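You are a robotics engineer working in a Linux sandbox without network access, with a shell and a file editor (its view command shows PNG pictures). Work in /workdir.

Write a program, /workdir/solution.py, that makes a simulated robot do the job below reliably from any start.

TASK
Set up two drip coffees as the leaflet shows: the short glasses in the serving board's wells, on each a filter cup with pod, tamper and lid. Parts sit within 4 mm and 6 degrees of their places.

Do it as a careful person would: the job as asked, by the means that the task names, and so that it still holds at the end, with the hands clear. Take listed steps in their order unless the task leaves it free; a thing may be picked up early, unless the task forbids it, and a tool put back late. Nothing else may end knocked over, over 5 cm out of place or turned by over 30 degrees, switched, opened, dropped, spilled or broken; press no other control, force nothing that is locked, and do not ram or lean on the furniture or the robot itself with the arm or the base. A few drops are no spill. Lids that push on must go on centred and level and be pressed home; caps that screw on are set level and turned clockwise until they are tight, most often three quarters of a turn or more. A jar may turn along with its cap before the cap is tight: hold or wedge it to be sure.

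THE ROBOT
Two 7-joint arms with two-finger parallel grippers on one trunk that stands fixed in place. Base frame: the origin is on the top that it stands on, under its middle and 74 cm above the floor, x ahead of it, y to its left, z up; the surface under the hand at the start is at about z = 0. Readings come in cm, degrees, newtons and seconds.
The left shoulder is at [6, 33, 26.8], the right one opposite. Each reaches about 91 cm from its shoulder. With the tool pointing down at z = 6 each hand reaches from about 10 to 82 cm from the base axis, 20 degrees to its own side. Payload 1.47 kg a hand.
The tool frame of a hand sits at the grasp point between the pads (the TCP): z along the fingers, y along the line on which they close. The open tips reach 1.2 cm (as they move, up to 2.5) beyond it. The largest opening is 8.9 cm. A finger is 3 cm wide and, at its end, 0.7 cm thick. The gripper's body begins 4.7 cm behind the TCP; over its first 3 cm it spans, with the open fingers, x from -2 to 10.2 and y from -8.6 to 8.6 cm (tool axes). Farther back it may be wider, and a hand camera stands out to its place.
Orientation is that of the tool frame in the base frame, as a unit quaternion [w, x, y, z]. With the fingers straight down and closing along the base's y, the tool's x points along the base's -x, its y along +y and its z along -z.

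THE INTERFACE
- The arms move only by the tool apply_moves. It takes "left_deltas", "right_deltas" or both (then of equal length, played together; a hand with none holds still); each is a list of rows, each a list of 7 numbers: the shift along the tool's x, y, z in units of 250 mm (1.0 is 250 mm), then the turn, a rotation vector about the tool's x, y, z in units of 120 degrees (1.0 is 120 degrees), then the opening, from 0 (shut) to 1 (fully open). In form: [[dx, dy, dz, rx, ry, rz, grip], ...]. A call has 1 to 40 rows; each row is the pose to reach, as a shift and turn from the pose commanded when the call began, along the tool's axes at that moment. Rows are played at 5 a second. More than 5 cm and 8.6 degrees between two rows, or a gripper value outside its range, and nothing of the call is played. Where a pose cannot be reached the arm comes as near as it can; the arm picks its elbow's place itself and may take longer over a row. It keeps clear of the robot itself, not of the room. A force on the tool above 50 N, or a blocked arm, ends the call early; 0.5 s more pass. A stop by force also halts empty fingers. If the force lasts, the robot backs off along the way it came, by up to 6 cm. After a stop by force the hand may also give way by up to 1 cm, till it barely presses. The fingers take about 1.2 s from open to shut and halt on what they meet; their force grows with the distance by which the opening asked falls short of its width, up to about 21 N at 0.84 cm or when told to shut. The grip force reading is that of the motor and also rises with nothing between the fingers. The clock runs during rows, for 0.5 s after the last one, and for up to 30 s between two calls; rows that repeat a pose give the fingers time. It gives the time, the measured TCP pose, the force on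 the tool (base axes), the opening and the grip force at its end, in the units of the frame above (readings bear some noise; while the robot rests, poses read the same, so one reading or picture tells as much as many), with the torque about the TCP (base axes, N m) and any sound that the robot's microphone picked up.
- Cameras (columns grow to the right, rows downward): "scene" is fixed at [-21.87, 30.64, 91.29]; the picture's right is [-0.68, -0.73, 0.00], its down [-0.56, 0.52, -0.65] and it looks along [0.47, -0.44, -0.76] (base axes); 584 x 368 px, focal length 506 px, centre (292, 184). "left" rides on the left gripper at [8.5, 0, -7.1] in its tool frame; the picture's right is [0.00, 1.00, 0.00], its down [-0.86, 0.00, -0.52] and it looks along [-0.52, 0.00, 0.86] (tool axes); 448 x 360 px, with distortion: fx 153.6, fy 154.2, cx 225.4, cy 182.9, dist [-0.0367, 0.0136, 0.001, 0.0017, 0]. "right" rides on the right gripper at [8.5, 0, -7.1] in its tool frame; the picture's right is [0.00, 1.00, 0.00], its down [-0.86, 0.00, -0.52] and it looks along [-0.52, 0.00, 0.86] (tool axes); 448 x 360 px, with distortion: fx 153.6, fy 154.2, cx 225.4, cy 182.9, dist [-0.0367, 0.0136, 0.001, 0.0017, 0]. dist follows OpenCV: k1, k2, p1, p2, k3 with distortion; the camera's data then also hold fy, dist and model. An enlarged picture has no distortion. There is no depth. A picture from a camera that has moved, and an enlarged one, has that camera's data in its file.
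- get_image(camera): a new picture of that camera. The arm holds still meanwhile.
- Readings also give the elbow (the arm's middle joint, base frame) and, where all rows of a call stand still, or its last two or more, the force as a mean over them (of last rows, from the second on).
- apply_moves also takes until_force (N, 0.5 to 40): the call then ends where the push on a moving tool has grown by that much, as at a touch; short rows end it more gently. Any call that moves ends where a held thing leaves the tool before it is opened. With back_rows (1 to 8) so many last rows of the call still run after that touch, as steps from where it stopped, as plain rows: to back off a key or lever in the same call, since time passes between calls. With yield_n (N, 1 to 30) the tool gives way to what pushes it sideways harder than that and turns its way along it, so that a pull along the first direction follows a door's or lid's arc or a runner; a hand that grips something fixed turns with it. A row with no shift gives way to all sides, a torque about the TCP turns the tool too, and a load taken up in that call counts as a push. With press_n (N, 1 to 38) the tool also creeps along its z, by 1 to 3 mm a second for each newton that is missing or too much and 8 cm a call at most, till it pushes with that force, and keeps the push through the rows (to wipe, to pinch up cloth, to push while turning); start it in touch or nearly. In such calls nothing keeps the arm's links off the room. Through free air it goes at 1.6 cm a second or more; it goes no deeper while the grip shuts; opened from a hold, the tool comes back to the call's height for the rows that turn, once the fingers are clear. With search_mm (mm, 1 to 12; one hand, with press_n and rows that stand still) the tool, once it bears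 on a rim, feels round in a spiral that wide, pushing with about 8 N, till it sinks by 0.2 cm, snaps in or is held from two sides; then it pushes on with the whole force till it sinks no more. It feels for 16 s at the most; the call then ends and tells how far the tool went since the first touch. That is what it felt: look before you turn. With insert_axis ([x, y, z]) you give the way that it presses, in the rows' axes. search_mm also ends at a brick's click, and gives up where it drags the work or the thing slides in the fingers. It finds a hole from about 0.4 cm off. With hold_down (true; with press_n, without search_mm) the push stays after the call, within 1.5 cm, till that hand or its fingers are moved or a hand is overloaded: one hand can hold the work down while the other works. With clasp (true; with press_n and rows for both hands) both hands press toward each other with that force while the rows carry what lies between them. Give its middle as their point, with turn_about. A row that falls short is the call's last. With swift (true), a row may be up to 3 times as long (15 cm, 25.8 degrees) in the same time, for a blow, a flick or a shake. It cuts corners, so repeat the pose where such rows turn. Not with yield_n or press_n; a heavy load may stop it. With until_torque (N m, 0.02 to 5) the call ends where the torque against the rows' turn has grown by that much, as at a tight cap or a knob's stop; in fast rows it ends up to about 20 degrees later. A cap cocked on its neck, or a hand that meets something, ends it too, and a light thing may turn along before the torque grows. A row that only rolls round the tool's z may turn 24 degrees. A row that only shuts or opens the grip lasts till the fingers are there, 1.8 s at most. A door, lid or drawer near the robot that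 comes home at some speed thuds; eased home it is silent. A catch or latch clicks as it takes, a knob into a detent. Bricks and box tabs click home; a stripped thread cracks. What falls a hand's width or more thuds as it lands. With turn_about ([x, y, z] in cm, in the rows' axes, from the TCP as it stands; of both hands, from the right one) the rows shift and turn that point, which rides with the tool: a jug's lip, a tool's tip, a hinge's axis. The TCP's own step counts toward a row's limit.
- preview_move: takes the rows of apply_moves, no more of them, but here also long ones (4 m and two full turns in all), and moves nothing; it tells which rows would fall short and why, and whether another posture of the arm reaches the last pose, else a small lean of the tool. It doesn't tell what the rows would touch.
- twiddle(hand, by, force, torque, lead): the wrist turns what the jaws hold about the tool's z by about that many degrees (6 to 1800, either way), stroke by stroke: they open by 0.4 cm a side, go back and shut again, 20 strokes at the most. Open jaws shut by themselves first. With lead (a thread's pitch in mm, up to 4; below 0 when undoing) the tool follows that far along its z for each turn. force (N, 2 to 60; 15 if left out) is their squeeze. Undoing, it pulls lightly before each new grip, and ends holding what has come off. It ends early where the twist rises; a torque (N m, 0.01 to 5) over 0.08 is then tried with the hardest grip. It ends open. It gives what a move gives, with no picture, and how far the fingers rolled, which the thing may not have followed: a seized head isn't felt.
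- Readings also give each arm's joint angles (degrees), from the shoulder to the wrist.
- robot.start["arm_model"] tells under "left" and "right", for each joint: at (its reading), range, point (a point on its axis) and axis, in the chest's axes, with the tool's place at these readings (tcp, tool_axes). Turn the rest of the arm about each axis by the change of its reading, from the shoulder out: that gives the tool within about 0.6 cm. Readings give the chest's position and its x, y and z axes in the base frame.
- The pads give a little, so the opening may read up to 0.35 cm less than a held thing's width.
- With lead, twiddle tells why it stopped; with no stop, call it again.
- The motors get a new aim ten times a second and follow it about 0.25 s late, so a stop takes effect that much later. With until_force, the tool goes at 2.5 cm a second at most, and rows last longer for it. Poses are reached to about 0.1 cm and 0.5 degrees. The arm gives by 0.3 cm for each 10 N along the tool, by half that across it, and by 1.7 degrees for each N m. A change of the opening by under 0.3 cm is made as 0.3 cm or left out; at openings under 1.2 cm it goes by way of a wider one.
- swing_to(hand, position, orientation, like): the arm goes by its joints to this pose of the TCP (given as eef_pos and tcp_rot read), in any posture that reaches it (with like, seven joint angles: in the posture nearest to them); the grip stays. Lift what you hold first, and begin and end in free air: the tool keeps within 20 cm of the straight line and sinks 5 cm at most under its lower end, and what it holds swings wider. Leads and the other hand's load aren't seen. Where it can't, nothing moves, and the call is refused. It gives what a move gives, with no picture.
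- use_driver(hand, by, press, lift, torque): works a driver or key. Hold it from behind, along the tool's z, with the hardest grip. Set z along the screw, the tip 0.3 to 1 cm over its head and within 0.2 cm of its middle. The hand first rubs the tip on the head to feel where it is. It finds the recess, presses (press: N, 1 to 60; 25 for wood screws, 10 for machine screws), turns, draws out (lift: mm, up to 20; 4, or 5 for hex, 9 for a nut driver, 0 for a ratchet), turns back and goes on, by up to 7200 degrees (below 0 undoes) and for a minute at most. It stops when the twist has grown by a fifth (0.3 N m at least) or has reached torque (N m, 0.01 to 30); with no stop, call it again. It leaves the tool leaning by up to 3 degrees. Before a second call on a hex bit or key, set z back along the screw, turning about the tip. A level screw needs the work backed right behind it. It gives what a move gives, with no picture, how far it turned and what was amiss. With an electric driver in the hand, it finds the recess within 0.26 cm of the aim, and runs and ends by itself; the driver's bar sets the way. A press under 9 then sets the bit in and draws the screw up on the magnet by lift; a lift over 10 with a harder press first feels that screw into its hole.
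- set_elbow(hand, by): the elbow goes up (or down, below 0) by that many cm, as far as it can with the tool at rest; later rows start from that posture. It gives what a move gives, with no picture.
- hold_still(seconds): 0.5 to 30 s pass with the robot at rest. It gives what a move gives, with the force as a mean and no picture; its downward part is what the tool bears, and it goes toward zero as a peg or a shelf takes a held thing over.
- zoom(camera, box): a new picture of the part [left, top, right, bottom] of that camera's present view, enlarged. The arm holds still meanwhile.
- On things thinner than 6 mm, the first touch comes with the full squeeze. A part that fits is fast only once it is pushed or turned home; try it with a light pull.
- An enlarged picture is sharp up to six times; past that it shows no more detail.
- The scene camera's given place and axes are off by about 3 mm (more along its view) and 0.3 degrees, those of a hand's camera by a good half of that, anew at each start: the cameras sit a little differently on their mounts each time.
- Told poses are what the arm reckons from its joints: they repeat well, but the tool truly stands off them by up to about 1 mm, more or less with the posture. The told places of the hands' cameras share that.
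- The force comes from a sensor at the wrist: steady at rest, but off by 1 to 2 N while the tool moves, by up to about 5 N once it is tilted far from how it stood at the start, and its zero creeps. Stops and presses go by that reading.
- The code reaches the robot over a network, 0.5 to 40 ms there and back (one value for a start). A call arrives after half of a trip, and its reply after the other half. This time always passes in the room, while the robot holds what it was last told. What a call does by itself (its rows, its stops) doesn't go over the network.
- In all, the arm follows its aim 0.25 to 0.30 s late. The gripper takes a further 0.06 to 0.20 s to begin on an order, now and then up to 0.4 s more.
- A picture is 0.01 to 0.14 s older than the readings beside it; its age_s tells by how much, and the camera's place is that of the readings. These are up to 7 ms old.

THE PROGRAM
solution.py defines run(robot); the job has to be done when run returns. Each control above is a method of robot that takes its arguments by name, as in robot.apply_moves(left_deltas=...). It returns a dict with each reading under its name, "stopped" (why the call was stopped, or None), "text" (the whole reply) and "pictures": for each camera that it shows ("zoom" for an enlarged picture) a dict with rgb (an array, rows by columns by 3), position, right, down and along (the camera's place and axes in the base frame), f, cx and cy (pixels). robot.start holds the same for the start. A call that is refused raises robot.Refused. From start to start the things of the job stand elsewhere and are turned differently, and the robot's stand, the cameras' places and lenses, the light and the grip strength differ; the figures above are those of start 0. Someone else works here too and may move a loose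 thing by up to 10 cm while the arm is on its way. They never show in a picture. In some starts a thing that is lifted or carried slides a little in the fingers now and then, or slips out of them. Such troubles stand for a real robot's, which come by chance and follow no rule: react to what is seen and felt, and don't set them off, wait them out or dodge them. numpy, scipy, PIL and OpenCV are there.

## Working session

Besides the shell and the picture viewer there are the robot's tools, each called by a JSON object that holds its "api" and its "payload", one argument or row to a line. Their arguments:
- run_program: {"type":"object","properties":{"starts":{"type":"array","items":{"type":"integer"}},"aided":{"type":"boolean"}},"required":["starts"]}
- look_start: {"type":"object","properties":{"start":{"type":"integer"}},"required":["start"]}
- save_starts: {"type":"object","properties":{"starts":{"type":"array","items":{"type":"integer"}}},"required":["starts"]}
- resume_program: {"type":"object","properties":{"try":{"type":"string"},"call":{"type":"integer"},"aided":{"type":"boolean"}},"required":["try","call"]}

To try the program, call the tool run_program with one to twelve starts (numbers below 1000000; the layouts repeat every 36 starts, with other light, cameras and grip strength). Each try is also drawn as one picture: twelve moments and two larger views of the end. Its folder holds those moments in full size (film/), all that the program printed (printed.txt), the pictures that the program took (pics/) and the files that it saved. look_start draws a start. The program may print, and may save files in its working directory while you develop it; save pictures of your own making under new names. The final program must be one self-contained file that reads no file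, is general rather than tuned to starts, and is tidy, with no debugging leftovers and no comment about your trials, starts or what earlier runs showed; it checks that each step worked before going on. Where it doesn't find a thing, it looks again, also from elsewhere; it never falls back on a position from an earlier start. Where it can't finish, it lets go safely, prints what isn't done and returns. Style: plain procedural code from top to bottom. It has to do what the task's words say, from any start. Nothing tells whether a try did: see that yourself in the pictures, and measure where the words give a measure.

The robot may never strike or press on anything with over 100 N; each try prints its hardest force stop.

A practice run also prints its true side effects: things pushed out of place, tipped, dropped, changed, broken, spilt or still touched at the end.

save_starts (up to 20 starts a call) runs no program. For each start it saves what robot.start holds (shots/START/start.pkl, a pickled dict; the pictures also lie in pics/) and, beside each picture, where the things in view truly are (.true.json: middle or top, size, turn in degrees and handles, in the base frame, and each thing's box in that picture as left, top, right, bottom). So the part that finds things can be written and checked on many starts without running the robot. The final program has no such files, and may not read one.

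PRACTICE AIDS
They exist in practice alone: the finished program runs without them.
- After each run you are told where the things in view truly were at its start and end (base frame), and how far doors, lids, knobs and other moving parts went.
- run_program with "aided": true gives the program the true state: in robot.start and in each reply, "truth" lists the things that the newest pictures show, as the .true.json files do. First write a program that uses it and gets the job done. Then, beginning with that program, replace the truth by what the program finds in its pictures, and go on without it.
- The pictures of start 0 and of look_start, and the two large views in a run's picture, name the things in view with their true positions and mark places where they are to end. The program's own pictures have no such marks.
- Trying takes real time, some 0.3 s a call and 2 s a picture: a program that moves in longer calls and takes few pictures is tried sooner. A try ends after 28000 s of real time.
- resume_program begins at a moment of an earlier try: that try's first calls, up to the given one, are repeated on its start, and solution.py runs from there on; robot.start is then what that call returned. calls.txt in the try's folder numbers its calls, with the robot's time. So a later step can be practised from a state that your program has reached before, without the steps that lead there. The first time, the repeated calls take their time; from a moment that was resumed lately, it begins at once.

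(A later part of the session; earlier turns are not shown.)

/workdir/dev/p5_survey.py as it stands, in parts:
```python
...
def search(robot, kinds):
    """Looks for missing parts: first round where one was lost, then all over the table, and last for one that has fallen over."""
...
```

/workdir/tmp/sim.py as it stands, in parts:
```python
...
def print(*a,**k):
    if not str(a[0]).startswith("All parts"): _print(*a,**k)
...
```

```bash
cd /workdir && cat > tmp/drops.py <<'EOF'
import re,sys,numpy as np,collections
np.set_printoptions(precision=2,suppress=True,linewidth=200)
S=collections.defaultdict(list)
for d in sys.argv[1:]:
    for l in open(d+'/dev.log'):
        m=re.search(r'DROP (\w+) seen \[(.*?)\] true \[(.*?)\] grip \[(.*?)\] (.*)',l)
        if m: S[m[1]].append(np.array(' '.join(m.group(2,3,4)).split(),float)); 
for k,v in S.items():
    v=np.array(v); print(k,len(v),'mean',v.mean(0),'sd',v.std(0),'max',np.hypot(v[:,0],v[:,1]).max().round(2))
EOF
python3 tmp/drops.py runs/019*; grep -h DROP runs/019_start55/dev.log | head -20
```

```text
A 27 mean [ 0.11  0.01  0.01  0.01 -0.13 -0.07  2.62] sd [0.08 0.14 0.08 0.16 0.11 0.14 0.11] max 0.48
B 27 mean [ 0.1  -0.06  0.01 -0.07 -0.11 -0.06  2.63] sd [0.08 0.22 0.08 0.23 0.08 0.14 0.12] max 0.82
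C 27 mean [ 0.12 -0.02  0.   -0.03 -0.11 -0.07  2.64] sd [0.09 0.08 0.06 0.09 0.08 0.14 0.12] max 0.33
D 27 mean [ 0.15 -0.02 -0.   -0.01 -0.12 -0.06  2.63] sd [0.06 0.1  0.06 0.1  0.09 0.14 0.12] max 0.34
[  54.1] DROP A seen [ 0.14 -0.04] true [0. 0.] grip [ 0.08 -0.19  2.83] [6.29]
[  67.2] DROP B seen [0.12 0.01] true [0. 0.] grip [-0.18 -0.16  2.75] [4.45, 4.67, 5.0, 6.29]
[  77.0] DROP C seen [ 0.27 -0.16] true [ 0.12 -0.19] grip [-0.07 -0.17  2.81] [4.77, 6.29]
[  88.1] DROP D seen [ 0.2  -0.24] true [ 0.12 -0.19] grip [-0.05 -0.17  2.75] [4.67, 4.96, 6.29]
[  97.2] DROP A seen [0.11 0.05] true [-0.09  0.05] grip [-0.11 -0.16  2.74] [6.29]
[ 110.0] DROP B seen [0.17 0.03] true [0. 0.] grip [-0.15 -0.16  2.75] [4.35, 4.67, 4.96, 6.29]
[ 119.6] DROP C seen [0.13 0.04] true [0. 0.] grip [-0.13 -0.18  2.74] [4.77, 6.29]
[ 130.8] DROP D seen [ 0.15 -0.01] true [0. 0.] grip [-0.09 -0.2   2.72] [4.56, 4.88, 6.29]
[ 139.4] DROP A seen [0.13 0.08] true [-0.09  0.05] grip [-0.13 -0.18  2.78] [6.29]
[ 151.5] DROP B seen [0.22 0.03] true [0.14 0.04] grip [-0.01 -0.17  2.76] [4.35, 4.67, 4.96, 6.29]
[ 161.8] DROP C seen [ 0.19 -0.17] true [ 0.12 -0.19] grip [-0.13 -0.16  2.88] [4.77, 6.29]
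[ 173.1] DROP D seen [ 0.11 -0.02] true [0.05 0.09] grip [-0.26 -0.15  2.78] [4.6, 4.88, 6.29]
[ 181.8] DROP A seen [ 0.16 -0.02] true [0. 0.] grip [-0.13 -0.19  2.76] [6.29]
[ 194.5] DROP B seen [ 0.15 -0.02] true [0. 0.] grip [-0.23 -0.19  2.73] [4.35, 4.67, 4.96, 6.29]
[ 204.1] DROP C seen [0.12 0.02] true [0. 0.] grip [-0.22 -0.18  2.75] [4.77, 6.29]
[ 215.9] DROP D seen [0.18 0.02] true [0.05 0.09] grip [-0.19 -0.16  2.81] [4.56, 4.88, 6.29]
[ 224.8] DROP A seen [ 0.12 -0.06] true [0. 0.] grip [-0.09 -0.17  2.73] [6.29]
[ 236.7] DROP B seen [0.12 0.31] true [0.06 0.31] grip [-0.18 -0.17  2.75] [4.35, 4.67, 4.96, 6.29]
[ 245.8] DROP C seen [0.15 0.04] true [0.05 0.09] grip [-0.11 -0.16  2.78] [4.77, 6.29]
[ 257.1] DROP D seen [0.16 0.07] true [0. 0.] grip [-0.16 -0.18  2.76] [4.6, 4.88, 6.29]
```

```bash
cd /workdir && for v in A B C D; do echo $v; for d in runs/019*; do grep -h "DROP $v" $d/dev.log | sed -E 's/.*true \[([^]]*)\].*/\1/' | awk '{printf "%5.2f/%5.2f ", $1,$2}'; echo; done; done; grep -A8 -m3 'see pod check_grip' runs/019_start0/dev.log | cut -c1-200; cat runs/019_start0/pics.json | python3 -c "
import json,sys
P=json.load(sys.stdin)
print([(p['n'],p['by'][2:4],p['load']) for p in P[-6:]]); print(P[-2]['truth'])"; ls runs/019_start0/pics | tail -4
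```

```text
A
 0.05/ 0.09 -0.09/ 0.05  0.00/ 0.00  0.00/ 0.00  0.00/ 0.00  0.09/-0.05 -0.23/ 0.60  0.05/ 0.09  0.05/ 0.09 
 0.00/ 0.00 -0.09/ 0.05 -0.09/ 0.05  0.00/ 0.00  0.00/ 0.00  0.09/-0.05  0.14/ 0.04  0.09/-0.05 -0.08/-0.53 
 0.00/ 0.00  0.10/-0.00  0.00/ 0.00 -0.00/-0.10  0.00/ 0.10  0.00/ 0.00  0.00/ 0.00  0.10/-0.10  0.00/ 0.00 
B
 0.00/ 0.00 -0.05/-0.09  0.22/-0.82  0.00/ 0.00  0.04/-0.14  0.00/ 0.00  0.18/-0.68 -0.25/-0.43 -0.05/-0.09 
 0.00/ 0.00  0.00/ 0.00  0.14/ 0.04  0.00/ 0.00  0.06/ 0.31 -0.09/ 0.05  0.00/ 0.00  0.09/-0.05  0.05/ 0.09 
 0.00/ 0.00  0.00/ 0.10  0.00/ 0.00  0.00/ 0.00 -0.00/-0.20 -0.00/-0.10  0.00/ 0.00  0.00/ 0.00  0.00/ 0.00 
C
 0.00/ 0.00  0.00/ 0.00  0.00/ 0.00  0.00/ 0.00  0.04/-0.14  0.00/ 0.00  0.00/ 0.00  0.07/-0.27  0.00/ 0.00 
 0.12/-0.19  0.00/ 0.00  0.12/-0.19  0.00/ 0.00  0.05/ 0.09 -0.05/-0.09 -0.14/-0.04  0.00/ 0.00 -0.09/ 0.05 
 0.10/-0.10  0.00/ 0.10  0.00/ 0.00 -0.00/-0.10 -0.10/-0.10  0.00/ 0.10  0.00/ 0.00  0.00/ 0.10  0.00/ 0.00 
D
 0.00/ 0.00 -0.05/-0.09  0.00/ 0.00  0.10/ 0.17  0.01/ 0.22  0.00/ 0.00  0.05/ 0.09 -0.01/-0.22  0.00/ 0.00 
 0.12/-0.19  0.00/ 0.00  0.05/ 0.09  0.05/ 0.09  0.00/ 0.00 -0.05/-0.09  0.00/ 0.00 -0.05/-0.09 -0.05/-0.09 
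 0.00/ 0.00 -0.00/-0.10  0.00/ 0.00  0.00/ 0.10  0.00/ 0.00 -0.00/-0.10  0.00/ 0.00 -0.00/-0.10 -0.20/ 0.00 
[  71.4]   see pod check_grip pic 39 moved [ 0.13 -0.05  0.22] lean 0.28 match 0.69 err [0.21, 0.08, 0.27]t0
[  71.4]    grip [0.02 0.14 2.61] tilt 0.00
    #70 apply r [19.42, -9.12, 7.5] q[60, -22, 1, 167, 1, 35, 0] F[-0.1, 0.1, 0.0] op6.24 0.1N  
    #71 apply r [19.4, -9.0, 8.02] q[60, -23, 1, 167, 1, 36, 0] F[-0.1, 0.0, 0.0] op6.83 0.0N  
[  74.0]   see pod _run pic 40 moved [-0.   -0.05  0.24] lean 1.04 match 0.66 err [0.12, 0.03, 0.24]t0
[  74.0] DROP A seen [-0.05  0.03] true [0.05 0.09] grip [0.02 0.14 2.61] [6.24]
    #73 apply r [19.5, -9.22, 4.96] q[59, -16, 1, 168, 1, 28, 0] F[-0.1, 0.1, -0.1] op6.83 0.0N  
    #74 apply r [19.56, -9.13, 2.82] q[59, -10, 1, 169, 1, 21, 0] F[0.0, 0.0, 0.0] op6.83 0.0N  
    #75 apply r [19.56, -9.14, 2.85] q[59, -10, 1, 169, 1, 21, 0] F[0.0, 0.1, 0.4] op4.49 6.9N  
--
[  80.9]   see pod check_grip pic 41 moved [ 0.07 -0.12  0.19] lean 0.96 match 0.70 err [0.18, 0.04, 0.24]t0
[  80.9]    grip [-0.07  0.12  2.64] tilt 0.00
    #79 apply r [19.41, -9.15, 7.46] q[59, -22, 2, 167, 1, 35, 0] F[-0.2, 0.1, 0.0] op4.44 0.0N  
    #80 apply r [19.41, -9.15, 7.46] q[59, -22, 2, 167, 1, 35, 0] F[-0.2, 0.0, -0.1] op4.73 0.0N  
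    #81 apply r [19.41, -9.15, 7.45] q[59, -22, 2, 167, 1, 35, 0] F[-0.1, 0.0, -0.1] op5.03 0.1N  
    #82 apply r [19.41, -9.15, 7.45] q[59, -22, 2, 167, 1, 35, 0] F[-0.2, 0.1, 0.0] op6.24 0.1N  
    #83 apply r [19.38, -9.16, 8.04] q[59, -23, 2, 167, 1, 36, 0] F[-0.1, 0.2, 0.0] op6.83 0.0N  
[  87.7]   see pod _run pic 42 moved [ 0.   -0.02  0.21] lean 1.43 match 0.65 err [0.18, 0.02, 0.21]t0
[  87.7] DROP B seen [-0.01  0.01] true [0. 0.] grip [-0.07  0.12  2.64] [4.44, 4.73, 5.03, 6.24]
--
[  94.6]   see pod check_grip pic 43 moved [ 0.1  -0.07  0.2 ] lean 0.89 match 0.70 err [0.16, 0.02, 0.23]t0
[  94.6]    grip [-0.01  0.12  2.64] tilt 0.00
    #91 apply r [19.46, -9.12, 7.56] q[59, -22, 2, 167, 2, 35, 0] F[0.0, 0.1, 0.0] op4.85 0.0N  
    #92 apply r [19.46, -9.12, 7.55] q[59, -22, 2, 167, 2, 35, 0] F[0.1, 0.0, 0.0] op6.24 0.1N  
    #93 apply r [19.45, -9.13, 8.02] q[59, -23, 2, 167, 2, 36, 0] F[-0.1, 0.0, -0.2] op6.83 0.0N  
[  98.7]   see pod _run pic 44 moved [-0.02 -0.03  0.22] lean 1.72 match 0.65 err [0.15, -0.01, 0.22]t0
[  98.7] DROP C seen [-0.04  0.  ] true [0. 0.] grip [-0.01  0.12  2.64] [4.85, 6.24]
    #95 apply r [19.49, -9.24, 4.95] q[58, -16, 2, 168, 2, 28, -1] F[-0.1, -0.1, 0.1] op6.83 0.0N  
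    #96 apply r [19.51, -9.15, 2.9] q[58, -10, 3, 169, 2, 22, 0] F[-0.2, 0.1, 0.0] op6.83 0.1N  
[(105, ['inspect', 'check_grip'], 'pod'), (106, ['inspect', '_run'], None), (107, ['inspect', 'check_grip'], 'pod'), (108, ['inspect', '_run'], None), (109, ['inspect', 'check_grip'], 'pod'), (110, ['inspect', '_run'], None)]
[{'name': 'serving board', 'centre': [32.7, -3.4, 1.2], 'size': [25.0, 11.6, 2.4], 'yaw': -79.0, 'tilt': 0, 'foot_top_z': [0.0, 2.4]}, {'name': 'short glass', 'centre': [12.6, 1.3, 3.9], 'size': [6.0, 5.8, 7.8], 'yaw': 133.0, 'tilt': 0, 'foot_top_z': [0.0, 7.8]}, {'name': 'filter cup', 'centre': [31.4, 33.1, 2.9], 'size': [8.4, 8.4, 5.8], 'yaw': 34.0, 'tilt': 0, 'foot_top_z': [0.0, 5.8]}, {'name': 'coffee pod', 'centre': [19.2, -9.4, 5.5], 'size': [4.7, 4.7, 1.6], 'yaw': -19.0, 'tilt': 1, 'foot_top_z': [4.7, 6.4]}, {'name': 'coffee tamper', 'centre': [41.5, 10.0, 1.5], 'size': [4.8, 4.8, 2.9], 'yaw': 23.0, 'tilt': 0, 'foot_top_z': [0.0, 2.9]}, {'name': 'filter lid', 'centre': [45.6, -9.4, 1.5], 'size': [6.2, 6.2, 3.0], 'yaw': -164.0, 'tilt': 0, 'foot_top_z': [0.0, 3.0]}, {'name': 'short glass', 'centre': [16.7, -18.3, 3.9], 'size': [6.0, 5.8, 7.8], 'yaw': -152.0, 'tilt': 0, 'foot_top_z': [0.0, 7.8]}, {'name': 'filter cup', 'centre': [36.1, -40.8, 2.9], 'size': [8.4, 8.4, 5.8], 'yaw': -76.0, 'tilt': 0, 'foot_top_z': [0.0, 5.8]}, {'name': 'coffee pod', 'centre': [38.9, -29.5, 0.8], 'size': [4.7, 4.7, 1.6], 'yaw': 129.0, 'tilt': 0, 'foot_top_z': [0.0, 1.6]}, {'name': 'coffee tamper', 'centre': [32.1, -21.2, 1.5], 'size': [4.8, 4.8, 2.9], 'yaw': -157.0, 'tilt': 0, 'foot_top_z': [0.0, 2.9]}, {'name': 'filter lid', 'centre': [49.7, -28.9, 1.5], 'size': [6.2, 6.2, 3.0], 'yaw': -73.0, 'tilt': 0, 'foot_top_z': [0.0, 3.0]}]
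480_zoom.json
480_zoom.png
485_zoom.json
485_zoom.png
```

```bash
cd /workdir && cat > tmp/ray.py <<'EOF'
import json,sys,re,numpy as np,collections
from scipy.spatial.transform import Rotation
np.set_printoptions(precision=3,suppress=True,linewidth=200)
K={'short glass':'glass','filter cup':'cup','coffee pod':'pod','coffee tamper':'tamper','filter lid':'lid'}
H=dict(well=0,glass=7.8,cup=5.8,pod=1.6,tamper=2.9,lid=3.0)
SEAT=dict(well=2.4,glass=1.2,cup=8.4,pod=9.2,tamper=10.8,lid=13.5)
RZ=dict(well=0,glass=5.5,cup=4.2,pod=1.2,tamper=0.9,lid=1.4)
UP=np.array([0,0,1.])
R=collections.defaultdict(list)
for d in sys.argv[1:]:
    P=json.load(open(d+'/pics.json'))
    board=[t for p in P for t in p['truth'] or [] if t['name']=='serving board'][-1]
    h=np.array([np.cos(np.radians(board['yaw'])),np.sin(np.radians(board['yaw']))])
    for p in P:
        f=p.get('fit')
        if not f or f['match']<0.3: continue
        k=f['kind']; at=np.array(f['found']); ax=np.array(f['direction'])
        if k=='well': tr=min([board['centre'][:2]+s*6.2*h for s in(-1,1)],key=lambda w:np.linalg.norm(w-at[:2])); z=2.4
        else:
            c=[t for t in p['truth'] if K.get(t['name'])==k]
            if not c: continue
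            t=min(c,key=lambda t:np.linalg.norm(np.array(t['centre'][:2])-at[:2])); tr=t['centre'][:2]; z=t['centre'][2]-H[k]/2
            if t['tilt']>1: continue
        ctx='held' if p['load']==k and 'check_grip' in p['by'] else 'stack' if 'set_in' in p['by'] else 'table'
        if ctx=='stack': z=SEAT[k]
        if ctx=='table': z=0
        w,x,y,zz=p['rot']; A=Rotation.from_quat([x,y,zz,w]).as_matrix(); cam=np.array(p['tcp'])+A@[8.5,0,-7.1]
        yy=A[:2,1]/np.linalg.norm(A[:2,1]); F=np.array([[-yy[1],yy[0],0],[*yy,0],[0,0,1]])
        true=np.array([*tr,z]); e=F@(at-true)
        if np.linalg.norm(e)>0.9: continue
        m=at+ax*RZ[k]; ray=m-cam; m2=m+ray*(z+RZ[k]-m[2])/ray[2]; e2=F@(m2-true-UP*RZ[k]); e1=F@(m-true-UP*RZ[k])
        R[ctx,k].append((d+p['hand'],e,e1,e2,F@(ray/-ray[2])))
allv=collections.defaultdict(list)
for (ctx,k),v in R.items():
    if ctx=='stack':
        for r in v: allv[r[0]].append(r[1:4])
mean={k:np.mean(v,0) for k,v in allv.items() if len(v)>=8}
for key,v in sorted(R.items()):
    a=np.array([np.array(r[1:4])-mean[r[0]] for r in v if r[0] in mean]); s=np.array([r[4] for r in v])
    print(key,len(a),'slope',s.mean(0)[:2])
    for i,n in enumerate(('base','mid ','ray ')): print('    ',n,'mean',a[:,i].mean(0),'sd',a[:,i].std(0))
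print('per-start means sd',np.std(list(mean.values()),0),'mean',np.mean(list(mean.values()),0))
EOF
python3 tmp/ray.py runs/013* runs/015* runs/018*
```

```text
('held', 'cup') 110 slope [-1.096 -0.003]
     base mean [ 0.073  0.003 -0.09 ] sd [0.059 0.053 0.051]
     mid  mean [ 0.065  0.003 -0.09 ] sd [0.048 0.05  0.051]
     ray  mean [-0.061  0.003 -0.   ] sd [0.251 0.05  0.   ]
('held', 'glass') 118 slope [-0.947 -0.001]
     base mean [-0.013  0.008 -0.145] sd [0.052 0.045 0.06 ]
     mid  mean [ 0.015  0.004 -0.145] sd [0.047 0.047 0.06 ]
     ray  mean [-0.021  0.004 -0.   ] sd [0.202 0.047 0.   ]
('held', 'lid') 105 slope [-0.853 -0.002]
     base mean [ 0.034  0.008 -0.196] sd [0.054 0.045 0.051]
     mid  mean [ 0.001  0.004 -0.197] sd [0.046 0.044 0.051]
     ray  mean [ 0.011  0.004 -0.   ] sd [0.182 0.044 0.   ]
('held', 'pod') 114 slope [-0.995 -0.002]
     base mean [ 0.022  0.008 -0.107] sd [0.05  0.043 0.051]
     mid  mean [ 0.037  0.004 -0.107] sd [0.047 0.041 0.051]
     ray  mean [-0.051  0.004 -0.   ] sd [0.212 0.041 0.   ]
('held', 'tamper') 118 slope [-0.804 -0.002]
     base mean [-0.041  0.    -0.165] sd [0.076 0.042 0.102]
     mid  mean [-0.028 -0.004 -0.166] sd [0.076 0.039 0.102]
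     ray  mean [-0.048 -0.004 -0.   ] sd [0.174 0.039 0.   ]
('stack', 'cup') 218 slope [-0.014 -0.002]
     base mean [-0.003 -0.002 -0.023] sd [0.041 0.034 0.059]
     mid  mean [ 0.002 -0.002 -0.023] sd [0.042 0.037 0.059]
     ray  mean [ 0.002 -0.002  0.   ] sd [0.037 0.036 0.   ]
('stack', 'glass') 112 slope [ 0.002 -0.001]
     base mean [ 0.01  -0.009 -0.121] sd [0.052 0.032 0.042]
     mid  mean [ 0.    -0.008 -0.121] sd [0.047 0.031 0.042]
     ray  mean [ 0.002 -0.008 -0.   ] sd [0.04  0.031 0.   ]
('stack', 'lid') 52 slope [-0.011  0.   ]
     base mean [0.028 0.003 0.096] sd [0.057 0.059 0.109]
     mid  mean [0.026 0.015 0.095] sd [0.051 0.057 0.109]
     ray  mean [0.025 0.015 0.   ] sd [0.048 0.054 0.   ]
('stack', 'pod') 56 slope [-0.021 -0.   ]
     base mean [0.005 0.006 0.219] sd [0.056 0.037 0.044]
     mid  mean [-0.006 -0.     0.219] sd [0.049 0.033 0.044]
     ray  mean [-0.012 -0.    -0.   ] sd [0.04  0.031 0.   ]
('stack', 'tamper') 54 slope [-0.009 -0.004]
     base mean [-0.022  0.007  0.006] sd [0.04  0.034 0.051]
     mid  mean [-0.014  0.003  0.006] sd [0.04  0.036 0.051]
     ray  mean [-0.013  0.003 -0.   ] sd [0.036 0.036 0.   ]
('stack', 'well') 58 slope [ 0. -0.]
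     base mean [-0.017  0.01   0.016] sd [0.051 0.047 0.047]
     mid  mean [-0.014  0.005  0.017] sd [0.05  0.047 0.047]
     ray  mean [-0.011  0.005 -0.   ] sd [0.044 0.047 0.   ]
('table', 'cup') 54 slope [-0.756  0.001]
     base mean [ 0.068 -0.002 -0.058] sd [0.067 0.047 0.048]
     mid  mean [ 0.071 -0.003 -0.058] sd [0.059 0.045 0.048]
     ray  mean [-0.04  -0.003 -0.   ] sd [0.159 0.045 0.   ]
('table', 'glass') 58 slope [-0.707  0.001]
     base mean [-0.017 -0.002 -0.138] sd [0.073 0.052 0.047]
     mid  mean [ 0.019 -0.003 -0.138] sd [0.066 0.044 0.047]
     ray  mean [-0.005 -0.003 -0.   ] sd [0.155 0.044 0.   ]
('table', 'lid') 53 slope [-0.698  0.002]
     base mean [ 0.031  0.017 -0.162] sd [0.04  0.054 0.045]
     mid  mean [ 0.006  0.013 -0.162] sd [0.037 0.052 0.045]
     ray  mean [-0.01   0.012 -0.   ] sd [0.151 0.051 0.   ]
('table', 'pod') 58 slope [-0.702  0.   ]
     base mean [0.163 0.013 0.077] sd [0.065 0.047 0.052]
     mid  mean [0.163 0.01  0.077] sd [0.058 0.045 0.053]
     ray  mean [-0.02  0.01 -0.  ] sd [0.156 0.046 0.   ]
('table', 'tamper') 60 slope [-0.63   0.001]
     base mean [ 0.027  0.005 -0.094] sd [0.055 0.042 0.058]
     mid  mean [ 0.051  0.002 -0.094] sd [0.054 0.04  0.058]
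     ray  mean [-0.009  0.002 -0.   ] sd [0.146 0.04  0.   ]
per-start means sd [[0.139 0.155 0.19 ]
 [0.14  0.158 0.19 ]
 [0.141 0.16  0.   ]] mean [[ 0.015 -0.042  0.182]
 [ 0.011 -0.037  0.181]
 [ 0.008 -0.036  0.   ]]
```

```bash
cd /workdir && cat runs/018*/dev.log runs/013*/dev.log | grep -h 'lowered' | sed -E 's/.*off \[([^]]*)\].*/\1/' | python3 -c "
import sys,numpy as np
v=np.loadtxt(sys.stdin); print(len(v),v.mean(0),v.std(0),np.percentile(np.hypot(*v.T),[50,90,100]))"
grep -c PLACED runs/018*/dev.log; grep -B22 -A1 'PLACED pod' runs/018_start55/dev.log | cut -c1-170 | head -70
```

```text
251 [ 0.01605578 -0.00302789] [0.03735238 0.03940285] [0.05       0.08485281 0.13416408]
runs/018_start50/dev.log:10
runs/018_start51/dev.log:10
runs/018_start52/dev.log:10
runs/018_start53/dev.log:10
runs/018_start54/dev.log:10
runs/018_start55/dev.log:10
runs/018_start56/dev.log:10
runs/018_start57/dev.log:10
runs/018_start58/dev.log:10
runs/018_start59/dev.log:10
runs/018_start60/dev.log:11
runs/018_start61/dev.log:10
    #131 swing l [35.03, 11.02, 17.44] q[37, -16, 0, 143, 0, 53, 3] F[0.2, 0.1, 0.2] op6.88 0.0N  
    #132 swing l [25.87, -4.27, 8.9] q[62, 4, 0, 137, 0, 39, 2] F[0.4, -0.2, 0.5] op6.88 0.2N  
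    #134 apply l [25.64, -3.76, 5.85] q[62, 8, 0, 140, 0, 33, 2] F[0.1, 0.3, 0.2] op6.88 0.0N  
[ 174.2]   see pod pick pic 49 moved [ 0.27 -0.39  0.22] lean 0.26 match 0.64 err [0.22, -0.16, 0.22]t0
    #136 apply l [25.99, -4.31, 2.86] q[61, 13, 0, 139, 0, 28, 2] F[0.3, 0.2, 0.1] op6.88 0.0N  
    #137 apply l [25.99, -4.32, 2.89] q[61, 13, 1, 139, 0, 28, 2] F[0.1, 0.1, 1.0] op4.45 8.5N  
    #138 apply l [25.87, -4.33, 8.9] q[61, 4, 1, 137, 0, 38, 2] F[0.1, 0.0, -0.1] op4.45 8.7N  
[ 179.4]   see pod check_grip pic 50 moved [0.07 0.25 0.01] lean 0.79 match 0.64 err [0.24, -0.09, 0.08]t0
[ 179.4]    grip [-0.18 -0.18  2.82] tilt 0.00
    #140 swing l [39.4, 16.87, 20.61] q[26, -18, 0, 139, 0, 59, 3] F[0.4, 0.2, 0.3] op4.45 8.4N  
[ 181.2]   see cup set_in pic 51 moved [0.23 0.12 0.17] lean 0.42 match 0.76 err [0.3, 0.16, 0.17]t0
    #142 apply l [47.37, 13.74, 20.63] q[25, -1, 0, 122, 0, 59, 2] F[0.2, 0.2, 0.1] op4.45 8.5N  
    #143 apply l [47.29, 13.67, 17.95] q[25, 1, 0, 125, 0, 55, 3] F[0.3, 0.0, -0.2] op4.45 8.6N  
[ 183.7]   see pod check_grip pic 52 moved [-0.03  0.02  0.  ] lean 0.71 match 0.57 err [0.17, 0.12, 0.03]t0
[ 183.7]    grip [-0.21 -0.19  2.82] tilt 0.00
    #145 apply l [47.27, 13.82, 18.07] q[25, 0, 0, 125, 0, 55, 2] F[0.2, 0.0, -0.2] op4.45 8.5N  
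    #146 apply l [47.41, 13.67, 16.84] q[25, 2, 0, 125, 0, 53, 2] F[0.1, 0.2, 0.1] op4.45 9.2N  
[ 187.7]    lowered, short by -0.05 off [ 0.08 -0.05]
    #147 apply l [47.41, 13.67, 16.83] q[25, 2, 0, 125, 0, 53, 2] F[0.1, 0.0, 0.2] op6.29 0.1N  
    #148 apply l [47.36, 13.66, 20.64] q[25, -1, 0, 122, 0, 59, 2] F[0.0, 0.0, 0.2] op6.29 0.0N  
    #149 apply l [39.41, 16.89, 20.57] q[25, -18, 1, 139, 0, 59, 3] F[0.1, 0.3, 0.5] op6.29 0.1N  
[ 191.4]   see pod set_in pic 53 moved [0.05 0.   0.15] lean 0.14 match 0.85 err [0.15, 0.18, 0.32]t0
[ 191.4] PLACED pod rel [0.05 0.   0.15] abs [ 0.02 -0.01] lean 0.14
[ 191.4] choose pod 0.07 left [61.29  5.5   0.  ] 0 [26. 37. -0. 89. -0. 55. -4.]
--
    #153 swing l [61.27, 5.44, 8.8] q[25, 37, 2, 88, -1, 55, -2] F[0.1, 0.0, -0.3] op6.76 0.1N  
    #155 apply l [61.23, 5.6, 5.95] q[25, 39, 2, 90, -2, 51, -2] F[0.2, 0.0, 0.1] op6.76 0.1N  
[ 196.9]   see pod pick pic 55 moved [ 0.36 -0.18  0.21] lean 0.11 match 0.65 err [0.34, -0.01, 0.21]t0
    #157 apply l [61.54, 5.42, 2.84] q[25, 43, 2, 89, -2, 48, -2] F[0.1, 0.2, 0.1] op6.76 0.0N  
    #158 apply l [61.55, 5.41, 2.86] q[25, 43, 2, 89, -2, 48, -2] F[0.1, 0.2, 0.7] op4.48 9.0N  
    #159 apply l [61.49, 5.42, 8.83] q[25, 37, 2, 88, -2, 55, -2] F[0.1, 0.1, -0.1] op4.48 8.3N  
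[ 201.9]   see pod check_grip pic 56 moved [-0.05  0.23  0.03] lean 1.03 match 0.61 err [0.26, 0.06, 0.03]t0
[ 201.9]    grip [-0.16 -0.18  2.8 ] tilt 0.00
    #161 swing l [47.6, 18.47, 22.76] q[20, -5, -1, 123, -1, 62, 1] F[0.2, 0.2, 0.2] op4.48 8.6N  
    #162 swing l [35.62, 26.71, 20.49] q[12, -32, 0, 150, 0, 62, 4] F[0.3, 0.7, -0.1] op4.48 9.2N  
[ 205.9]   see cup set_in pic 57 moved [0.04 0.28 0.13] lean 0.05 match 0.74 err [0.15, 0.2, 0.13]t0
    #164 apply l [43.86, 25.89, 20.62] q[11, -15, 0, 136, 0, 59, 3] F[0.0, 0.1, 0.0] op4.48 8.7N  
    #165 apply l [43.94, 25.95, 18.01] q[11, -13, 0, 139, 0, 54, 3] F[0.3, 0.0, -0.2] op4.48 9.0N  
[ 209.3]   see pod check_grip pic 58 moved [-0.04 -0.02 -0.08] lean 0.89 match 0.59 err [0.18, 0.13, 0.03]t0
[ 209.3]    grip [-0.2  -0.15  2.88] tilt 0.00
    #167 apply l [43.96, 25.92, 18.0] q[11, -13, 0, 139, 0, 54, 3] F[0.0, 0.1, 0.0] op4.48 8.3N  
    #168 apply l [44.0, 25.92, 16.8] q[11, -12, 0, 140, 0, 52, 3] F[0.0, 0.2, 0.1] op4.48 8.6N  
[ 213.1]    lowered, short by -0.11 off [ 0.03 -0.01]
    #169 apply l [44.0, 25.92, 16.8] q[11, -12, 0, 140, 0, 52, 3] F[0.1, 0.2, 0.3] op6.29 0.1N  
    #170 apply l [44.03, 25.91, 20.74] q[11, -14, 0, 136, 0, 59, 3] F[0.1, 0.1, -0.1] op6.29 0.1N  
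    #171 apply l [35.56, 26.69, 20.47] q[11, -32, 1, 150, 0, 62, 4] F[0.3, 0.2, 0.1] op6.29 0.0N  
[ 216.9]   see pod set_in pic 59 moved [0.09 0.2  0.23] lean 1.83 match 0.85 err [0.14, 0.13, 0.36]t0
[ 216.9] PLACED pod rel [0.09 0.2  0.23] abs [-0.03  0.2 ] lean 1.83
[ 216.9] choose tamper 0.03 left [35.69 -5.47  0.  ] 0 [ 52.  13.  -0. 123.  -0.  44.  -0.]
```

```bash
cd /workdir && for s in 55 56 58; do grep -E 'set_in|PLACED' runs/018_start$s/dev.log | cut -c1-150 | head -19; python3 - <<EOF
import json
P=json.load(open('runs/018_start$s/pics.json'))
B=[(p['n'],t['centre'],t['yaw']) for p in P for t in p['truth'] or [] if t['name']=='serving board']
print(B[0],B[-1])
for k in ('short glass','filter cup','coffee pod','coffee tamper','filter lid'):
    print(k,sorted({tuple(t['centre']) for p in P[-8:] for t in p['truth'] or [] if t['name']==k}))
EOF
done
```

```text
[  52.4]   see well set_in pic 27 moved [0.06 0.11 0.17] lean 0.04 match 0.89 err [0.23, 0.16, 0.17]t0
[  66.8]   see glass set_in pic 29 moved [ 0.03  0.01 -0.09] lean 0.20 match 0.66 err [0.16, 0.19, 0.08]t0
[  66.8] PLACED glass rel [ 0.03  0.01 -0.09] abs [0.03 0.01] lean 0.20
[  85.9]   see well set_in pic 33 moved [-0.03 -0.05  0.31] lean 0.66 match 0.83 err [0.08, -0.02, 0.31]t0
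[ 100.0]   see glass set_in pic 35 moved [-0.01 -0.04 -0.22] lean 0.50 match 0.64 err [0.1, -0.15, 0.09]t0
[ 100.0] PLACED glass rel [-0.01 -0.04 -0.22] abs [-0.01 -0.04] lean 0.50
[ 123.5]   see glass set_in pic 39 moved [ 0.06 -0.01  0.3 ] lean 0.43 match 0.67 err [0.11, 0.05, 0.3]t0
[ 135.7]   see cup set_in pic 41 moved [-0.06 -0.02  0.11] lean 0.89 match 0.85 err [0.09, -0.01, 0.41]t0
[ 135.7] PLACED cup rel [-0.06 -0.02  0.11] abs [-0.03 -0.02] lean 0.89
[ 156.8]   see glass set_in pic 45 moved [0.1  0.24 0.04] lean 0.19 match 0.66 err [0.2, 0.16, 0.04]t0
[ 167.8]   see cup set_in pic 47 moved [-0.11  0.04  0.07] lean 0.66 match 0.84 err [0.11, 0.17, 0.1]t0
[ 167.8] PLACED cup rel [-0.11  0.04  0.07] abs [-0.12 -0.  ] lean 0.66
[ 181.2]   see cup set_in pic 51 moved [0.23 0.12 0.17] lean 0.42 match 0.76 err [0.3, 0.16, 0.17]t0
[ 191.4]   see pod set_in pic 53 moved [0.05 0.   0.15] lean 0.14 match 0.85 err [0.15, 0.18, 0.32]t0
[ 191.4] PLACED pod rel [0.05 0.   0.15] abs [ 0.02 -0.01] lean 0.14
[ 205.9]   see cup set_in pic 57 moved [0.04 0.28 0.13] lean 0.05 match 0.74 err [0.15, 0.2, 0.13]t0
[ 216.9]   see pod set_in pic 59 moved [0.09 0.2  0.23] lean 1.83 match 0.85 err [0.14, 0.13, 0.36]t0
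[ 216.9] PLACED pod rel [0.09 0.2  0.23] abs [-0.03  0.2 ] lean 1.83
[ 231.4]   see cup set_in pic 63 moved [0.19 0.23 0.12] lean 0.34 match 0.80 err [0.26, 0.27, 0.12]t0
(1, [45.2, 19.8, 1.2], -75.0) (87, [45.2, 19.8, 1.2], -75.0)
short glass [(43.6, 25.9, 5.1), (46.9, 13.8, 5.1)]
filter cup [(43.7, 25.9, 11.3), (47.0, 13.9, 11.3)]
coffee pod [(43.7, 26.2, 10.0), (47.2, 14.0, 10.0)]
coffee tamper [(43.9, 25.9, 12.3), (47.1, 14.0, 12.3)]
filter lid [(35.3, 26.7, 19.2), (43.7, 25.9, 16.7), (43.8, 25.9, 15.1), (47.0, 13.9, 15.1), (47.1, 13.9, 16.7), (63.1, -4.8, 1.5), (63.1, -4.7, 7.4)]
[  50.5]   see well set_in pic 33 moved [-0.26 -0.12  0.17] lean 0.06 match 0.90 err [-0.04, -0.08, 0.17]t0
[  64.2]   see glass set_in pic 35 moved [ 0.1   0.02 -0.14] lean 0.38 match 0.68 err [-0.06, -0.1, 0.04]t0
[  64.2] PLACED glass rel [ 0.1   0.02 -0.14] abs [0.1  0.02] lean 0.38
[  80.2]   see well set_in pic 39 moved [-0.29  0.03  0.16] lean 0.05 match 0.91 err [-0.06, 0.05, 0.16]t0
[  93.2]   see glass set_in pic 41 moved [ 0.13  0.02 -0.13] lean 0.15 match 0.70 err [-0.14, 0.01, 0.03]t0
[  93.2] PLACED glass rel [ 0.13  0.02 -0.13] abs [0.13 0.02] lean 0.15
[ 107.9]   see glass set_in pic 45 moved [-0.16 -0.09  0.04] lean 0.37 match 0.68 err [-0.06, -0.1, 0.04]t0
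[ 119.0]   see cup set_in pic 47 moved [-0.12 -0.03  0.12] lean 0.20 match 0.78 err [-0.05, -0.11, 0.16]t0
[ 119.0] PLACED cup rel [-0.12 -0.03  0.12] abs [-0.01 -0.01] lean 0.20
[ 132.5]   see glass set_in pic 51 moved [-0.09 -0.09 -0.  ] lean 0.38 match 0.68 err [-0.08, -0.12, -0.0]t0
[ 143.4]   see cup set_in pic 53 moved [-0.19 -0.02  0.12] lean 0.22 match 0.81 err [-0.14, -0.14, 0.12]t0
[ 143.4] PLACED cup rel [-0.19 -0.02  0.12] abs [-0.05 -0.  ] lean 0.22
[ 160.3]   see cup set_in pic 57 moved [-0.3  -0.1   0.11] lean 0.24 match 0.73 err [-0.07, -0.09, 0.11]t0
[ 170.2]   see pod set_in pic 59 moved [-0.01  0.08  0.35] lean 1.26 match 0.87 err [-0.1, -0.11, 0.46]t0
[ 170.2] PLACED pod rel [-0.01  0.08  0.35] abs [-0.02  0.07] lean 1.26
[ 185.3]   see cup set_in pic 63 moved [-0.21 -0.06  0.12] lean 1.98 match 0.64 err [-0.1, 0.0, 0.12]t0
[ 195.6]   see pod set_in pic 65 moved [0.23 0.19 0.26] lean 0.72 match 0.88 err [-0.16, -0.0, 0.39]t0
[ 195.6] PLACED pod rel [0.23 0.19 0.26] abs [0.17 0.19] lean 0.72
[ 213.2]   see cup set_in pic 69 moved [-0.24 -0.12  0.14] lean 0.11 match 0.75 err [-0.02, -0.11, 0.14]t0
(1, [33.9, -36.8, 1.2], 46.0) (89, [33.9, -36.8, 1.2], 46.0)
short glass [(29.8, -41.2, 5.1), (38.3, -32.3, 5.1)]
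filter cup [(29.7, -41.2, 11.3), (29.8, -41.2, 11.3), (38.3, -32.3, 11.3)]
coffee pod [(30.0, -41.1, 10.0), (38.2, -32.2, 10.0)]
coffee tamper [(29.9, -41.2, 12.3), (38.4, -32.2, 12.3)]
filter lid [(22.2, -38.0, 19.3), (29.6, -41.2, 16.7), (29.8, -41.2, 15.1), (38.3, -32.2, 15.1), (38.3, -32.2, 16.6), (39.1, 6.3, 1.5), (39.2, 6.2, 7.7)]
[  58.7]   see well set_in pic 37 moved [ 0.13 -0.01  0.33] lean 0.05 match 0.89 err [0.17, 0.07, 0.33]t0
[  72.7]   see glass set_in pic 39 moved [ 0.03 -0.01 -0.16] lean 0.42 match 0.68 err [0.16, 0.06, 0.17]t0
[  72.7] PLACED glass rel [ 0.03 -0.01 -0.16] abs [ 0.03 -0.01] lean 0.42
[ 103.0]   see well set_in pic 49 moved [0.05 0.04 0.28] lean 0.01 match 0.89 err [0.17, -0.01, 0.28]t0
[ 116.0]   see glass set_in pic 51 moved [ 0.09 -0.05 -0.11] lean 0.36 match 0.69 err [0.16, 0.03, 0.16]t0
[ 116.0] PLACED glass rel [ 0.09 -0.05 -0.11] abs [ 0.09 -0.05] lean 0.36
[ 133.8]   see glass set_in pic 55 moved [ 0.12 -0.01  0.19] lean 0.19 match 0.68 err [0.14, 0.08, 0.19]t0
[ 145.4]   see cup set_in pic 57 moved [-0.13  0.03 -0.24] lean 2.63 match 0.66 err [0.13, 0.02, -0.05]t0
[ 145.4] PLACED cup rel [-0.13  0.03 -0.24] abs [-0.1   0.02] lean 2.63
[ 162.9]   see glass set_in pic 61 moved [ 0.15 -0.02  0.2 ] lean 0.42 match 0.69 err [0.2, 0.01, 0.2]t0
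[ 174.3]   see cup set_in pic 63 moved [-0.07  0.01  0.03] lean 0.51 match 0.80 err [0.13, 0.02, 0.23]t0
[ 174.3] PLACED cup rel [-0.07  0.01  0.03] abs [ 0.02 -0.04] lean 0.51
[ 189.5]   see cup set_in pic 67 moved [0.01 0.05 0.29] lean 0.07 match 0.71 err [0.05, 0.1, 0.29]t0
[ 199.8]   see pod set_in pic 69 moved [-0.02 -0.04  0.27] lean 1.27 match 0.87 err [0.11, 0.06, 0.55]t0
[ 199.8] PLACED pod rel [-0.02 -0.04  0.27] abs [ 0.01 -0.08] lean 1.27
[ 215.2]   see cup set_in pic 73 moved [ 0.13 -0.06  0.27] lean 0.04 match 0.71 err [0.15, 0.02, 0.27]t0
[ 225.3]   see pod set_in pic 75 moved [ 0.02 -0.2   0.27] lean 1.23 match 0.86 err [0.16, 0.1, 0.54]t0
[ 225.3] PLACED pod rel [ 0.02 -0.2   0.27] abs [-0.07 -0.19] lean 1.23
[ 239.7]   see cup set_in pic 79 moved [0.06 0.05 0.25] lean 0.15 match 0.77 err [0.09, 0.09, 0.25]t0
(1, [45.4, 22.9, 1.2], -149.0) (99, [45.5, 22.9, 1.2], -149.0)
short glass [(40.1, 19.7, 5.1), (50.8, 26.0, 5.1)]
filter cup [(40.1, 19.5, 11.3), (50.8, 26.0, 11.3)]
coffee pod [(40.1, 19.3, 10.0), (50.7, 26.0, 10.0)]
coffee tamper [(40.2, 19.4, 12.3), (40.2, 19.5, 12.3), (50.8, 25.9, 12.3)]
filter lid [(36.0, 12.7, 19.3), (40.2, 19.5, 16.6), (40.2, 19.6, 15.1), (50.7, 25.9, 15.1), (50.7, 25.9, 16.7), (52.5, 10.3, 1.5), (52.6, 10.3, 7.4)]
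```

```bash
cd /workdir && cat > tmp/track.py <<'EOF'
import json,sys,numpy as np
K={'short glass':'glass','filter cup':'cup','coffee pod':'pod','coffee tamper':'tamper','filter lid':'lid'}
Z=dict(glass=5.1,cup=11.3,pod=10.0,tamper=12.3,lid=15.1)
for d in sys.argv[1:]:
    P=json.load(open(d+'/pics.json')); last={}
    board=[t for p in P for t in p['truth'] or [] if t['name']=='serving board'][-1]
    h=np.array([np.cos(np.radians(board['yaw'])),np.sin(np.radians(board['yaw']))])
    print(d)
    for p in P:
        for t in p['truth'] or []:
            k=K.get(t['name'])
            for s in (-1,1):
                o=np.array(t['centre'][:2])-board['centre'][:2]-s*6.2*h
                if k and np.linalg.norm(o)<1.2 and abs(t['centre'][2]-Z[k])<0.3:
                    v=(t['centre'][:2],t['yaw'])
                    if (k,s) in last and last[k,s][0]!=v[0]: print('  ',k,s,last[k,s],'->',v,'pic',p['n'],p['by'][3],p.get('fit',{}).get('kind'),'load',p['load'])
                    last[k,s]=v
EOF
python3 tmp/track.py runs/018*
```

```text
runs/018_start50
   pod -1 ([50.5, -2.9], -132.0) -> ([50.5, -3.0], -132.0) pic 65 set_in tamper load None
runs/018_start51
   glass -1 ([33.1, -10.3], -109.0) -> ([33.1, -10.2], -109.0) pic 75 set_in tamper load None
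   cup -1 ([33.2, -10.2], -172.0) -> ([33.2, -10.1], -174.0) pic 75 set_in tamper load None
   pod -1 ([33.1, -10.2], 45.0) -> ([33.2, -10.0], 43.0) pic 75 set_in tamper load None
   cup 1 ([20.8, -10.7], -126.0) -> ([20.7, -10.6], -126.0) pic 81 set_in tamper load None
runs/018_start52
   cup -1 ([48.4, -2.8], 94.0) -> ([48.5, -2.8], 94.0) pic 82 set_in lid load None
   tamper -1 ([48.5, -2.9], 146.0) -> ([48.6, -2.9], 146.0) pic 82 set_in lid load None
   tamper 1 ([60.7, -3.6], -105.0) -> ([60.8, -3.6], -105.0) pic 88 set_in lid load None
   cup 1 ([60.7, -3.7], -170.0) -> ([60.8, -3.7], -170.0) pic 88 set_in lid load None
runs/018_start53
   cup 1 ([28.9, -20.9], -109.0) -> ([29.0, -20.9], -111.0) pic 85 set_in tamper load None
   tamper 1 ([28.9, -20.9], -126.0) -> ([29.0, -20.9], -126.0) pic 91 set_in lid load None
runs/018_start54
   pod 1 ([37.0, -25.1], -121.0) -> ([37.1, -25.1], -120.0) pic 77 set_in tamper load None
   cup 1 ([37.1, -25.1], -9.0) -> ([37.2, -25.1], -9.0) pic 77 set_in tamper load None
   cup -1 ([29.4, -15.3], 12.0) -> ([29.5, -15.3], 12.0) pic 83 set_in lid load None
runs/018_start55
   cup 1 ([46.9, 13.8], -137.0) -> ([47.0, 13.9], -137.0) pic 65 set_in tamper load None
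   pod 1 ([47.1, 13.8], -138.0) -> ([47.2, 14.0], -137.0) pic 65 set_in tamper load None
   cup -1 ([43.6, 25.9], 81.0) -> ([43.7, 25.9], 81.0) pic 75 set_in tamper load None
runs/018_start56
   cup 1 ([38.2, -32.3], -63.0) -> ([38.3, -32.3], -63.0) pic 71 set_in tamper load None
   cup -1 ([29.7, -41.2], -174.0) -> ([29.8, -41.2], -174.0) pic 89 set_in lid load None
runs/018_start57
   pod 1 ([34.5, -23.3], -139.0) -> ([34.5, -23.2], -138.0) pic 66 set_in tamper load None
runs/018_start58
   cup 1 ([40.1, 19.7], 24.0) -> ([40.1, 19.5], 23.0) pic 87 set_in tamper load None
   pod 1 ([40.1, 19.4], -66.0) -> ([40.1, 19.3], -66.0) pic 87 set_in tamper load None
   tamper 1 ([40.2, 19.4], 140.0) -> ([40.2, 19.5], 140.0) pic 99 set_in lid load None
runs/018_start59
   cup 1 ([56.6, 0.8], -110.0) -> ([56.5, 0.8], -110.0) pic 88 set_in tamper load None
   pod 1 ([56.5, 0.9], 104.0) -> ([56.5, 0.8], 104.0) pic 88 set_in tamper load None
   cup 1 ([56.5, 0.8], -110.0) -> ([56.6, 0.8], -110.0) pic 100 set_in lid load None
   cup -1 ([44.3, 2.2], 107.0) -> ([44.4, 2.2], 107.0) pic 106 set_in lid load None
runs/018_start60
   cup -1 ([33.1, -14.1], -42.0) -> ([33.1, -14.2], -42.0) pic 38 set_in cup load None
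   cup -1 ([33.1, -14.2], -42.0) -> ([33.0, -14.1], -41.0) pic 56 set_in pod load None
   pod -1 ([32.9, -13.8], -144.0) -> ([32.9, -13.9], -144.0) pic 68 set_in tamper load None
runs/018_start61
   cup -1 ([32.5, 0.1], 119.0) -> ([32.6, 0.1], 119.0) pic 66 set_in tamper load None
   pod -1 ([32.4, 0.2], 175.0) -> ([32.5, 0.2], 175.0) pic 66 set_in tamper load None
   pod 1 ([28.1, 12.1], 164.0) -> ([28.2, 12.1], 164.0) pic 72 set_in tamper load None
   cup 1 ([28.3, 12.0], 53.0) -> ([28.4, 11.9], 53.0) pic 72 set_in tamper load None
   tamper 1 ([28.5, 11.8], -124.0) -> ([28.5, 11.9], -124.0) pic 84 set_in lid load None
```

```bash
cd /workdir && cat >> tmp/ray.py <<'EOF'
import os
if os.environ.get('K'):
    for r in R[tuple(os.environ['K'].split(','))]:
        if r[0] in mean: print(r[0], r[5], (r[1]-mean[r[0]][0]).round(2), r[6])
EOF
sed -i "s/F@(ray\/-ray\[2\])))/F@(ray\/-ray[2]),(p['n'],p['call'],p['by'][3]),(round(f['match'],2),round(float(np.degrees(np.arccos(ax[2]))),1))))/" tmp/ray.py; K=held,tamper python3 tmp/ray.py runs/018* | grep runs; cat tmp/off.py | head -40; ls runs/018_start58/pics | head -30
```

```text
runs/018_start50left (68, 215, 'check_grip') [-0.03  0.02 -0.13] (0.44, 2.9)
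runs/018_start50left (70, 221, 'check_grip') [-0.01  0.02 -0.19] (0.43, 1.7)
runs/018_start51left (72, 205, 'check_grip') [-0.1  -0.01 -0.14] (0.47, 2.7)
runs/018_start51left (74, 211, 'check_grip') [-0.11  0.04 -0.36] (0.5, 3.1)
runs/018_start51right (78, 230, 'check_grip') [-0.07 -0.   -0.28] (0.46, 3.0)
runs/018_start51right (80, 236, 'check_grip') [-0.07  0.08 -0.12] (0.48, 1.8)
runs/018_start52right (63, 184, 'check_grip') [-0.04 -0.02 -0.21] (0.49, 2.5)
runs/018_start52right (65, 190, 'check_grip') [-0.   -0.07 -0.06] (0.43, 1.3)
runs/018_start53right (76, 212, 'check_grip') [ 0.01  0.01 -0.09] (0.42, 1.9)
runs/018_start53right (78, 218, 'check_grip') [-0.03  0.03 -0.01] (0.45, 1.8)
runs/018_start53right (82, 233, 'check_grip') [ 0.11  0.01 -0.14] (0.43, 2.7)
runs/018_start53right (84, 239, 'check_grip') [ 0.07  0.03 -0.06] (0.37, 0.5)
runs/018_start54right (68, 188, 'check_grip') [-0.03 -0.05 -0.13] (0.46, 2.0)
runs/018_start54right (70, 194, 'check_grip') [-0.04 -0.03 -0.16] (0.44, 1.8)
runs/018_start54right (74, 210, 'check_grip') [-0.07 -0.05 -0.16] (0.46, 2.5)
runs/018_start54right (76, 216, 'check_grip') [-0.12 -0.02 -0.24] (0.45, 2.4)
runs/018_start55left (62, 182, 'check_grip') [-0.07  0.04 -0.12] (0.43, 2.1)
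runs/018_start55left (64, 188, 'check_grip') [-0.05 -0.05 -0.27] (0.47, 3.1)
runs/018_start55left (72, 225, 'check_grip') [-0.01 -0.04 -0.27] (0.44, 3.1)
runs/018_start55left (74, 231, 'check_grip') [-0.1   0.03 -0.19] (0.42, 2.6)
runs/018_start56right (68, 181, 'check_grip') [-0.11  0.06 -0.18] (0.5, 2.5)
runs/018_start56right (70, 187, 'check_grip') [-0.15  0.05 -0.42] (0.44, 5.5)
runs/018_start56right (74, 202, 'check_grip') [-0.11 -0.01 -0.16] (0.49, 2.6)
runs/018_start56right (76, 208, 'check_grip') [-0.07  0.01 -0.13] (0.43, 2.5)
runs/018_start57left (57, 174, 'check_grip') [ 0.08 -0.04 -0.03] (0.48, 1.4)
runs/018_start57left (59, 180, 'check_grip') [ 0.04  0.03 -0.04] (0.48, 1.4)
runs/018_start57right (63, 197, 'check_grip') [ 0.01  0.09 -0.06] (0.44, 1.7)
runs/018_start57right (65, 202, 'check_grip') [-0.1   0.08 -0.26] (0.45, 3.0)
runs/018_start58left (78, 206, 'check_grip') [-0.11 -0.08 -0.19] (0.44, 2.8)
runs/018_start58left (80, 212, 'check_grip') [-0.09 -0.03 -0.29] (0.44, 2.8)
runs/018_start58left (84, 228, 'check_grip') [-0.04  0.06 -0.35] (0.46, 3.7)
runs/018_start58left (86, 234, 'check_grip') [-0.08 -0.05 -0.27] (0.42, 2.9)
runs/018_start59left (85, 228, 'check_grip') [-0.09 -0.05 -0.15] (0.5, 2.4)
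runs/018_start59left (87, 234, 'check_grip') [-0.16 -0.01 -0.18] (0.45, 1.8)
runs/018_start59left (91, 249, 'check_grip') [-0.02 -0.04 -0.18] (0.49, 2.1)
runs/018_start59left (93, 254, 'check_grip') [-0.18 -0.01 -0.23] (0.43, 2.6)
runs/018_start60right (59, 180, 'check_grip') [-0.06 -0.04 -0.15] (0.49, 2.7)
runs/018_start60right (61, 186, 'check_grip') [-0.08 -0.05 -0.36] (0.43, 3.6)
runs/018_start60left (65, 203, 'check_grip') [ 0.13  0.06 -0.06] (0.46, 0.7)
runs/018_start60left (67, 209, 'check_grip') [-0.03  0.02 -0.23] (0.44, 1.4)
runs/018_start61left (63, 184, 'check_grip') [-0.11 -0.04 -0.15] (0.43, 3.2)
runs/018_start61left (65, 190, 'check_grip') [-0.1   0.05 -0.26] (0.44, 2.3)
runs/018_start61left (69, 206, 'check_grip') [-0.06 -0.01 -0.11] (0.45, 2.1)
runs/018_start61left (71, 212, 'check_grip') [-0.02  0.05 -0.19] (0.44, 1.9)
import json,glob,numpy as np,cv2,pickle,os,sys
from PIL import Image
for f in sorted(glob.glob('/workdir/dev/p[0-9]_*.py')): exec(open(f).read())
def dbg(*a): pass
KIND={'short glass':'glass','filter cup':'cup','coffee pod':'pod','coffee tamper':'tamper','filter lid':'lid'}
def loadpic(base):
    p=json.load(open(base+'.json')); 
    for k in ('position','right','down','along'): p[k]=np.array(p[k])
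    p['rgb']=np.array(Image.open(base+'.png').convert('RGB')); return p
class Fake:
    def __init__(s,p): s.p=p
    def zoom(s,**k): return {'pictures':{'zoom':s.p}}
def run_pics(run,by=None):
    L=json.load(open(f'{run}/pics.json'))
    for h in HANDS: ARMS.setdefault(h,{})['lens']=loadpic(f'{run}/pics/000_{h}')
    files=sorted(glob.glob(f'{run}/pics/*_zoom.png'),key=lambda f:int(os.path.basename(f).split('_')[0]))
    for x,f in zip(L,files):
        if by and not set(by)&set(x['by']): continue
        base=f[:-4]; x['call']=os.path.basename(base)[:-5]
        x['file']=base+'.png'
        yield x,take(Fake(loadpic(base)),x['hand'])
def tparts(truth):
    return [(KIND[t['name']],np.array([*t['centre'][:2],t['foot_top_z'][0]]),t) for t in truth or [] if t['name'] in KIND]
def draw(p,rings,base,axis,col=(255,0,0),im=None):
    im=p['rgb'].copy() if im is None else im
    for r,z in rings:
        u,v,s=project(p,circle(base,axis,r,z,48)[0])
        for a,b in zip(u[s],v[s]): im[int(b+.5),int(a+.5)]=col; im[min(int(b+.5)+1,im.shape[0]-1),int(a+.5)]=col; im[int(b+.5),min(int(a+.5)+1,im.shape[1]-1)]=col
    return im
def grid(ims,cols,out,scale=1):
    h=max(i.shape[0] for i in ims); w=max(i.shape[1] for i in ims); rows=-(-len(ims)//cols)
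    W=np.zeros((h*rows,w*cols,3),np.uint8)
    for k,i in enumerate(ims): W[k//cols*h:k//cols*h+i.shape[0],k%cols*w:k%cols*w+i.shape[1]]=i
    if scale!=1: W=cv2.resize(W,None,fx=scale,fy=scale,interpolation=cv2.INTER_AREA)
    Image.fromarray(W).save(out)
000_left.json
000_left.png
000_right.json
000_right.png
000_scene.json
000_scene.png
002_zoom.json
002_zoom.png
004_zoom.json
004_zoom.png
007_zoom.json
007_zoom.png
009_zoom.json
009_zoom.png
011_zoom.json
011_zoom.png
014_zoom.json
014_zoom.png
020_zoom.json
020_zoom.png
021_zoom.json
021_zoom.png
022_zoom.json
022_zoom.png
023_zoom.json
023_zoom.png
024_zoom.json
024_zoom.png
025_zoom.json
025_zoom.png
```

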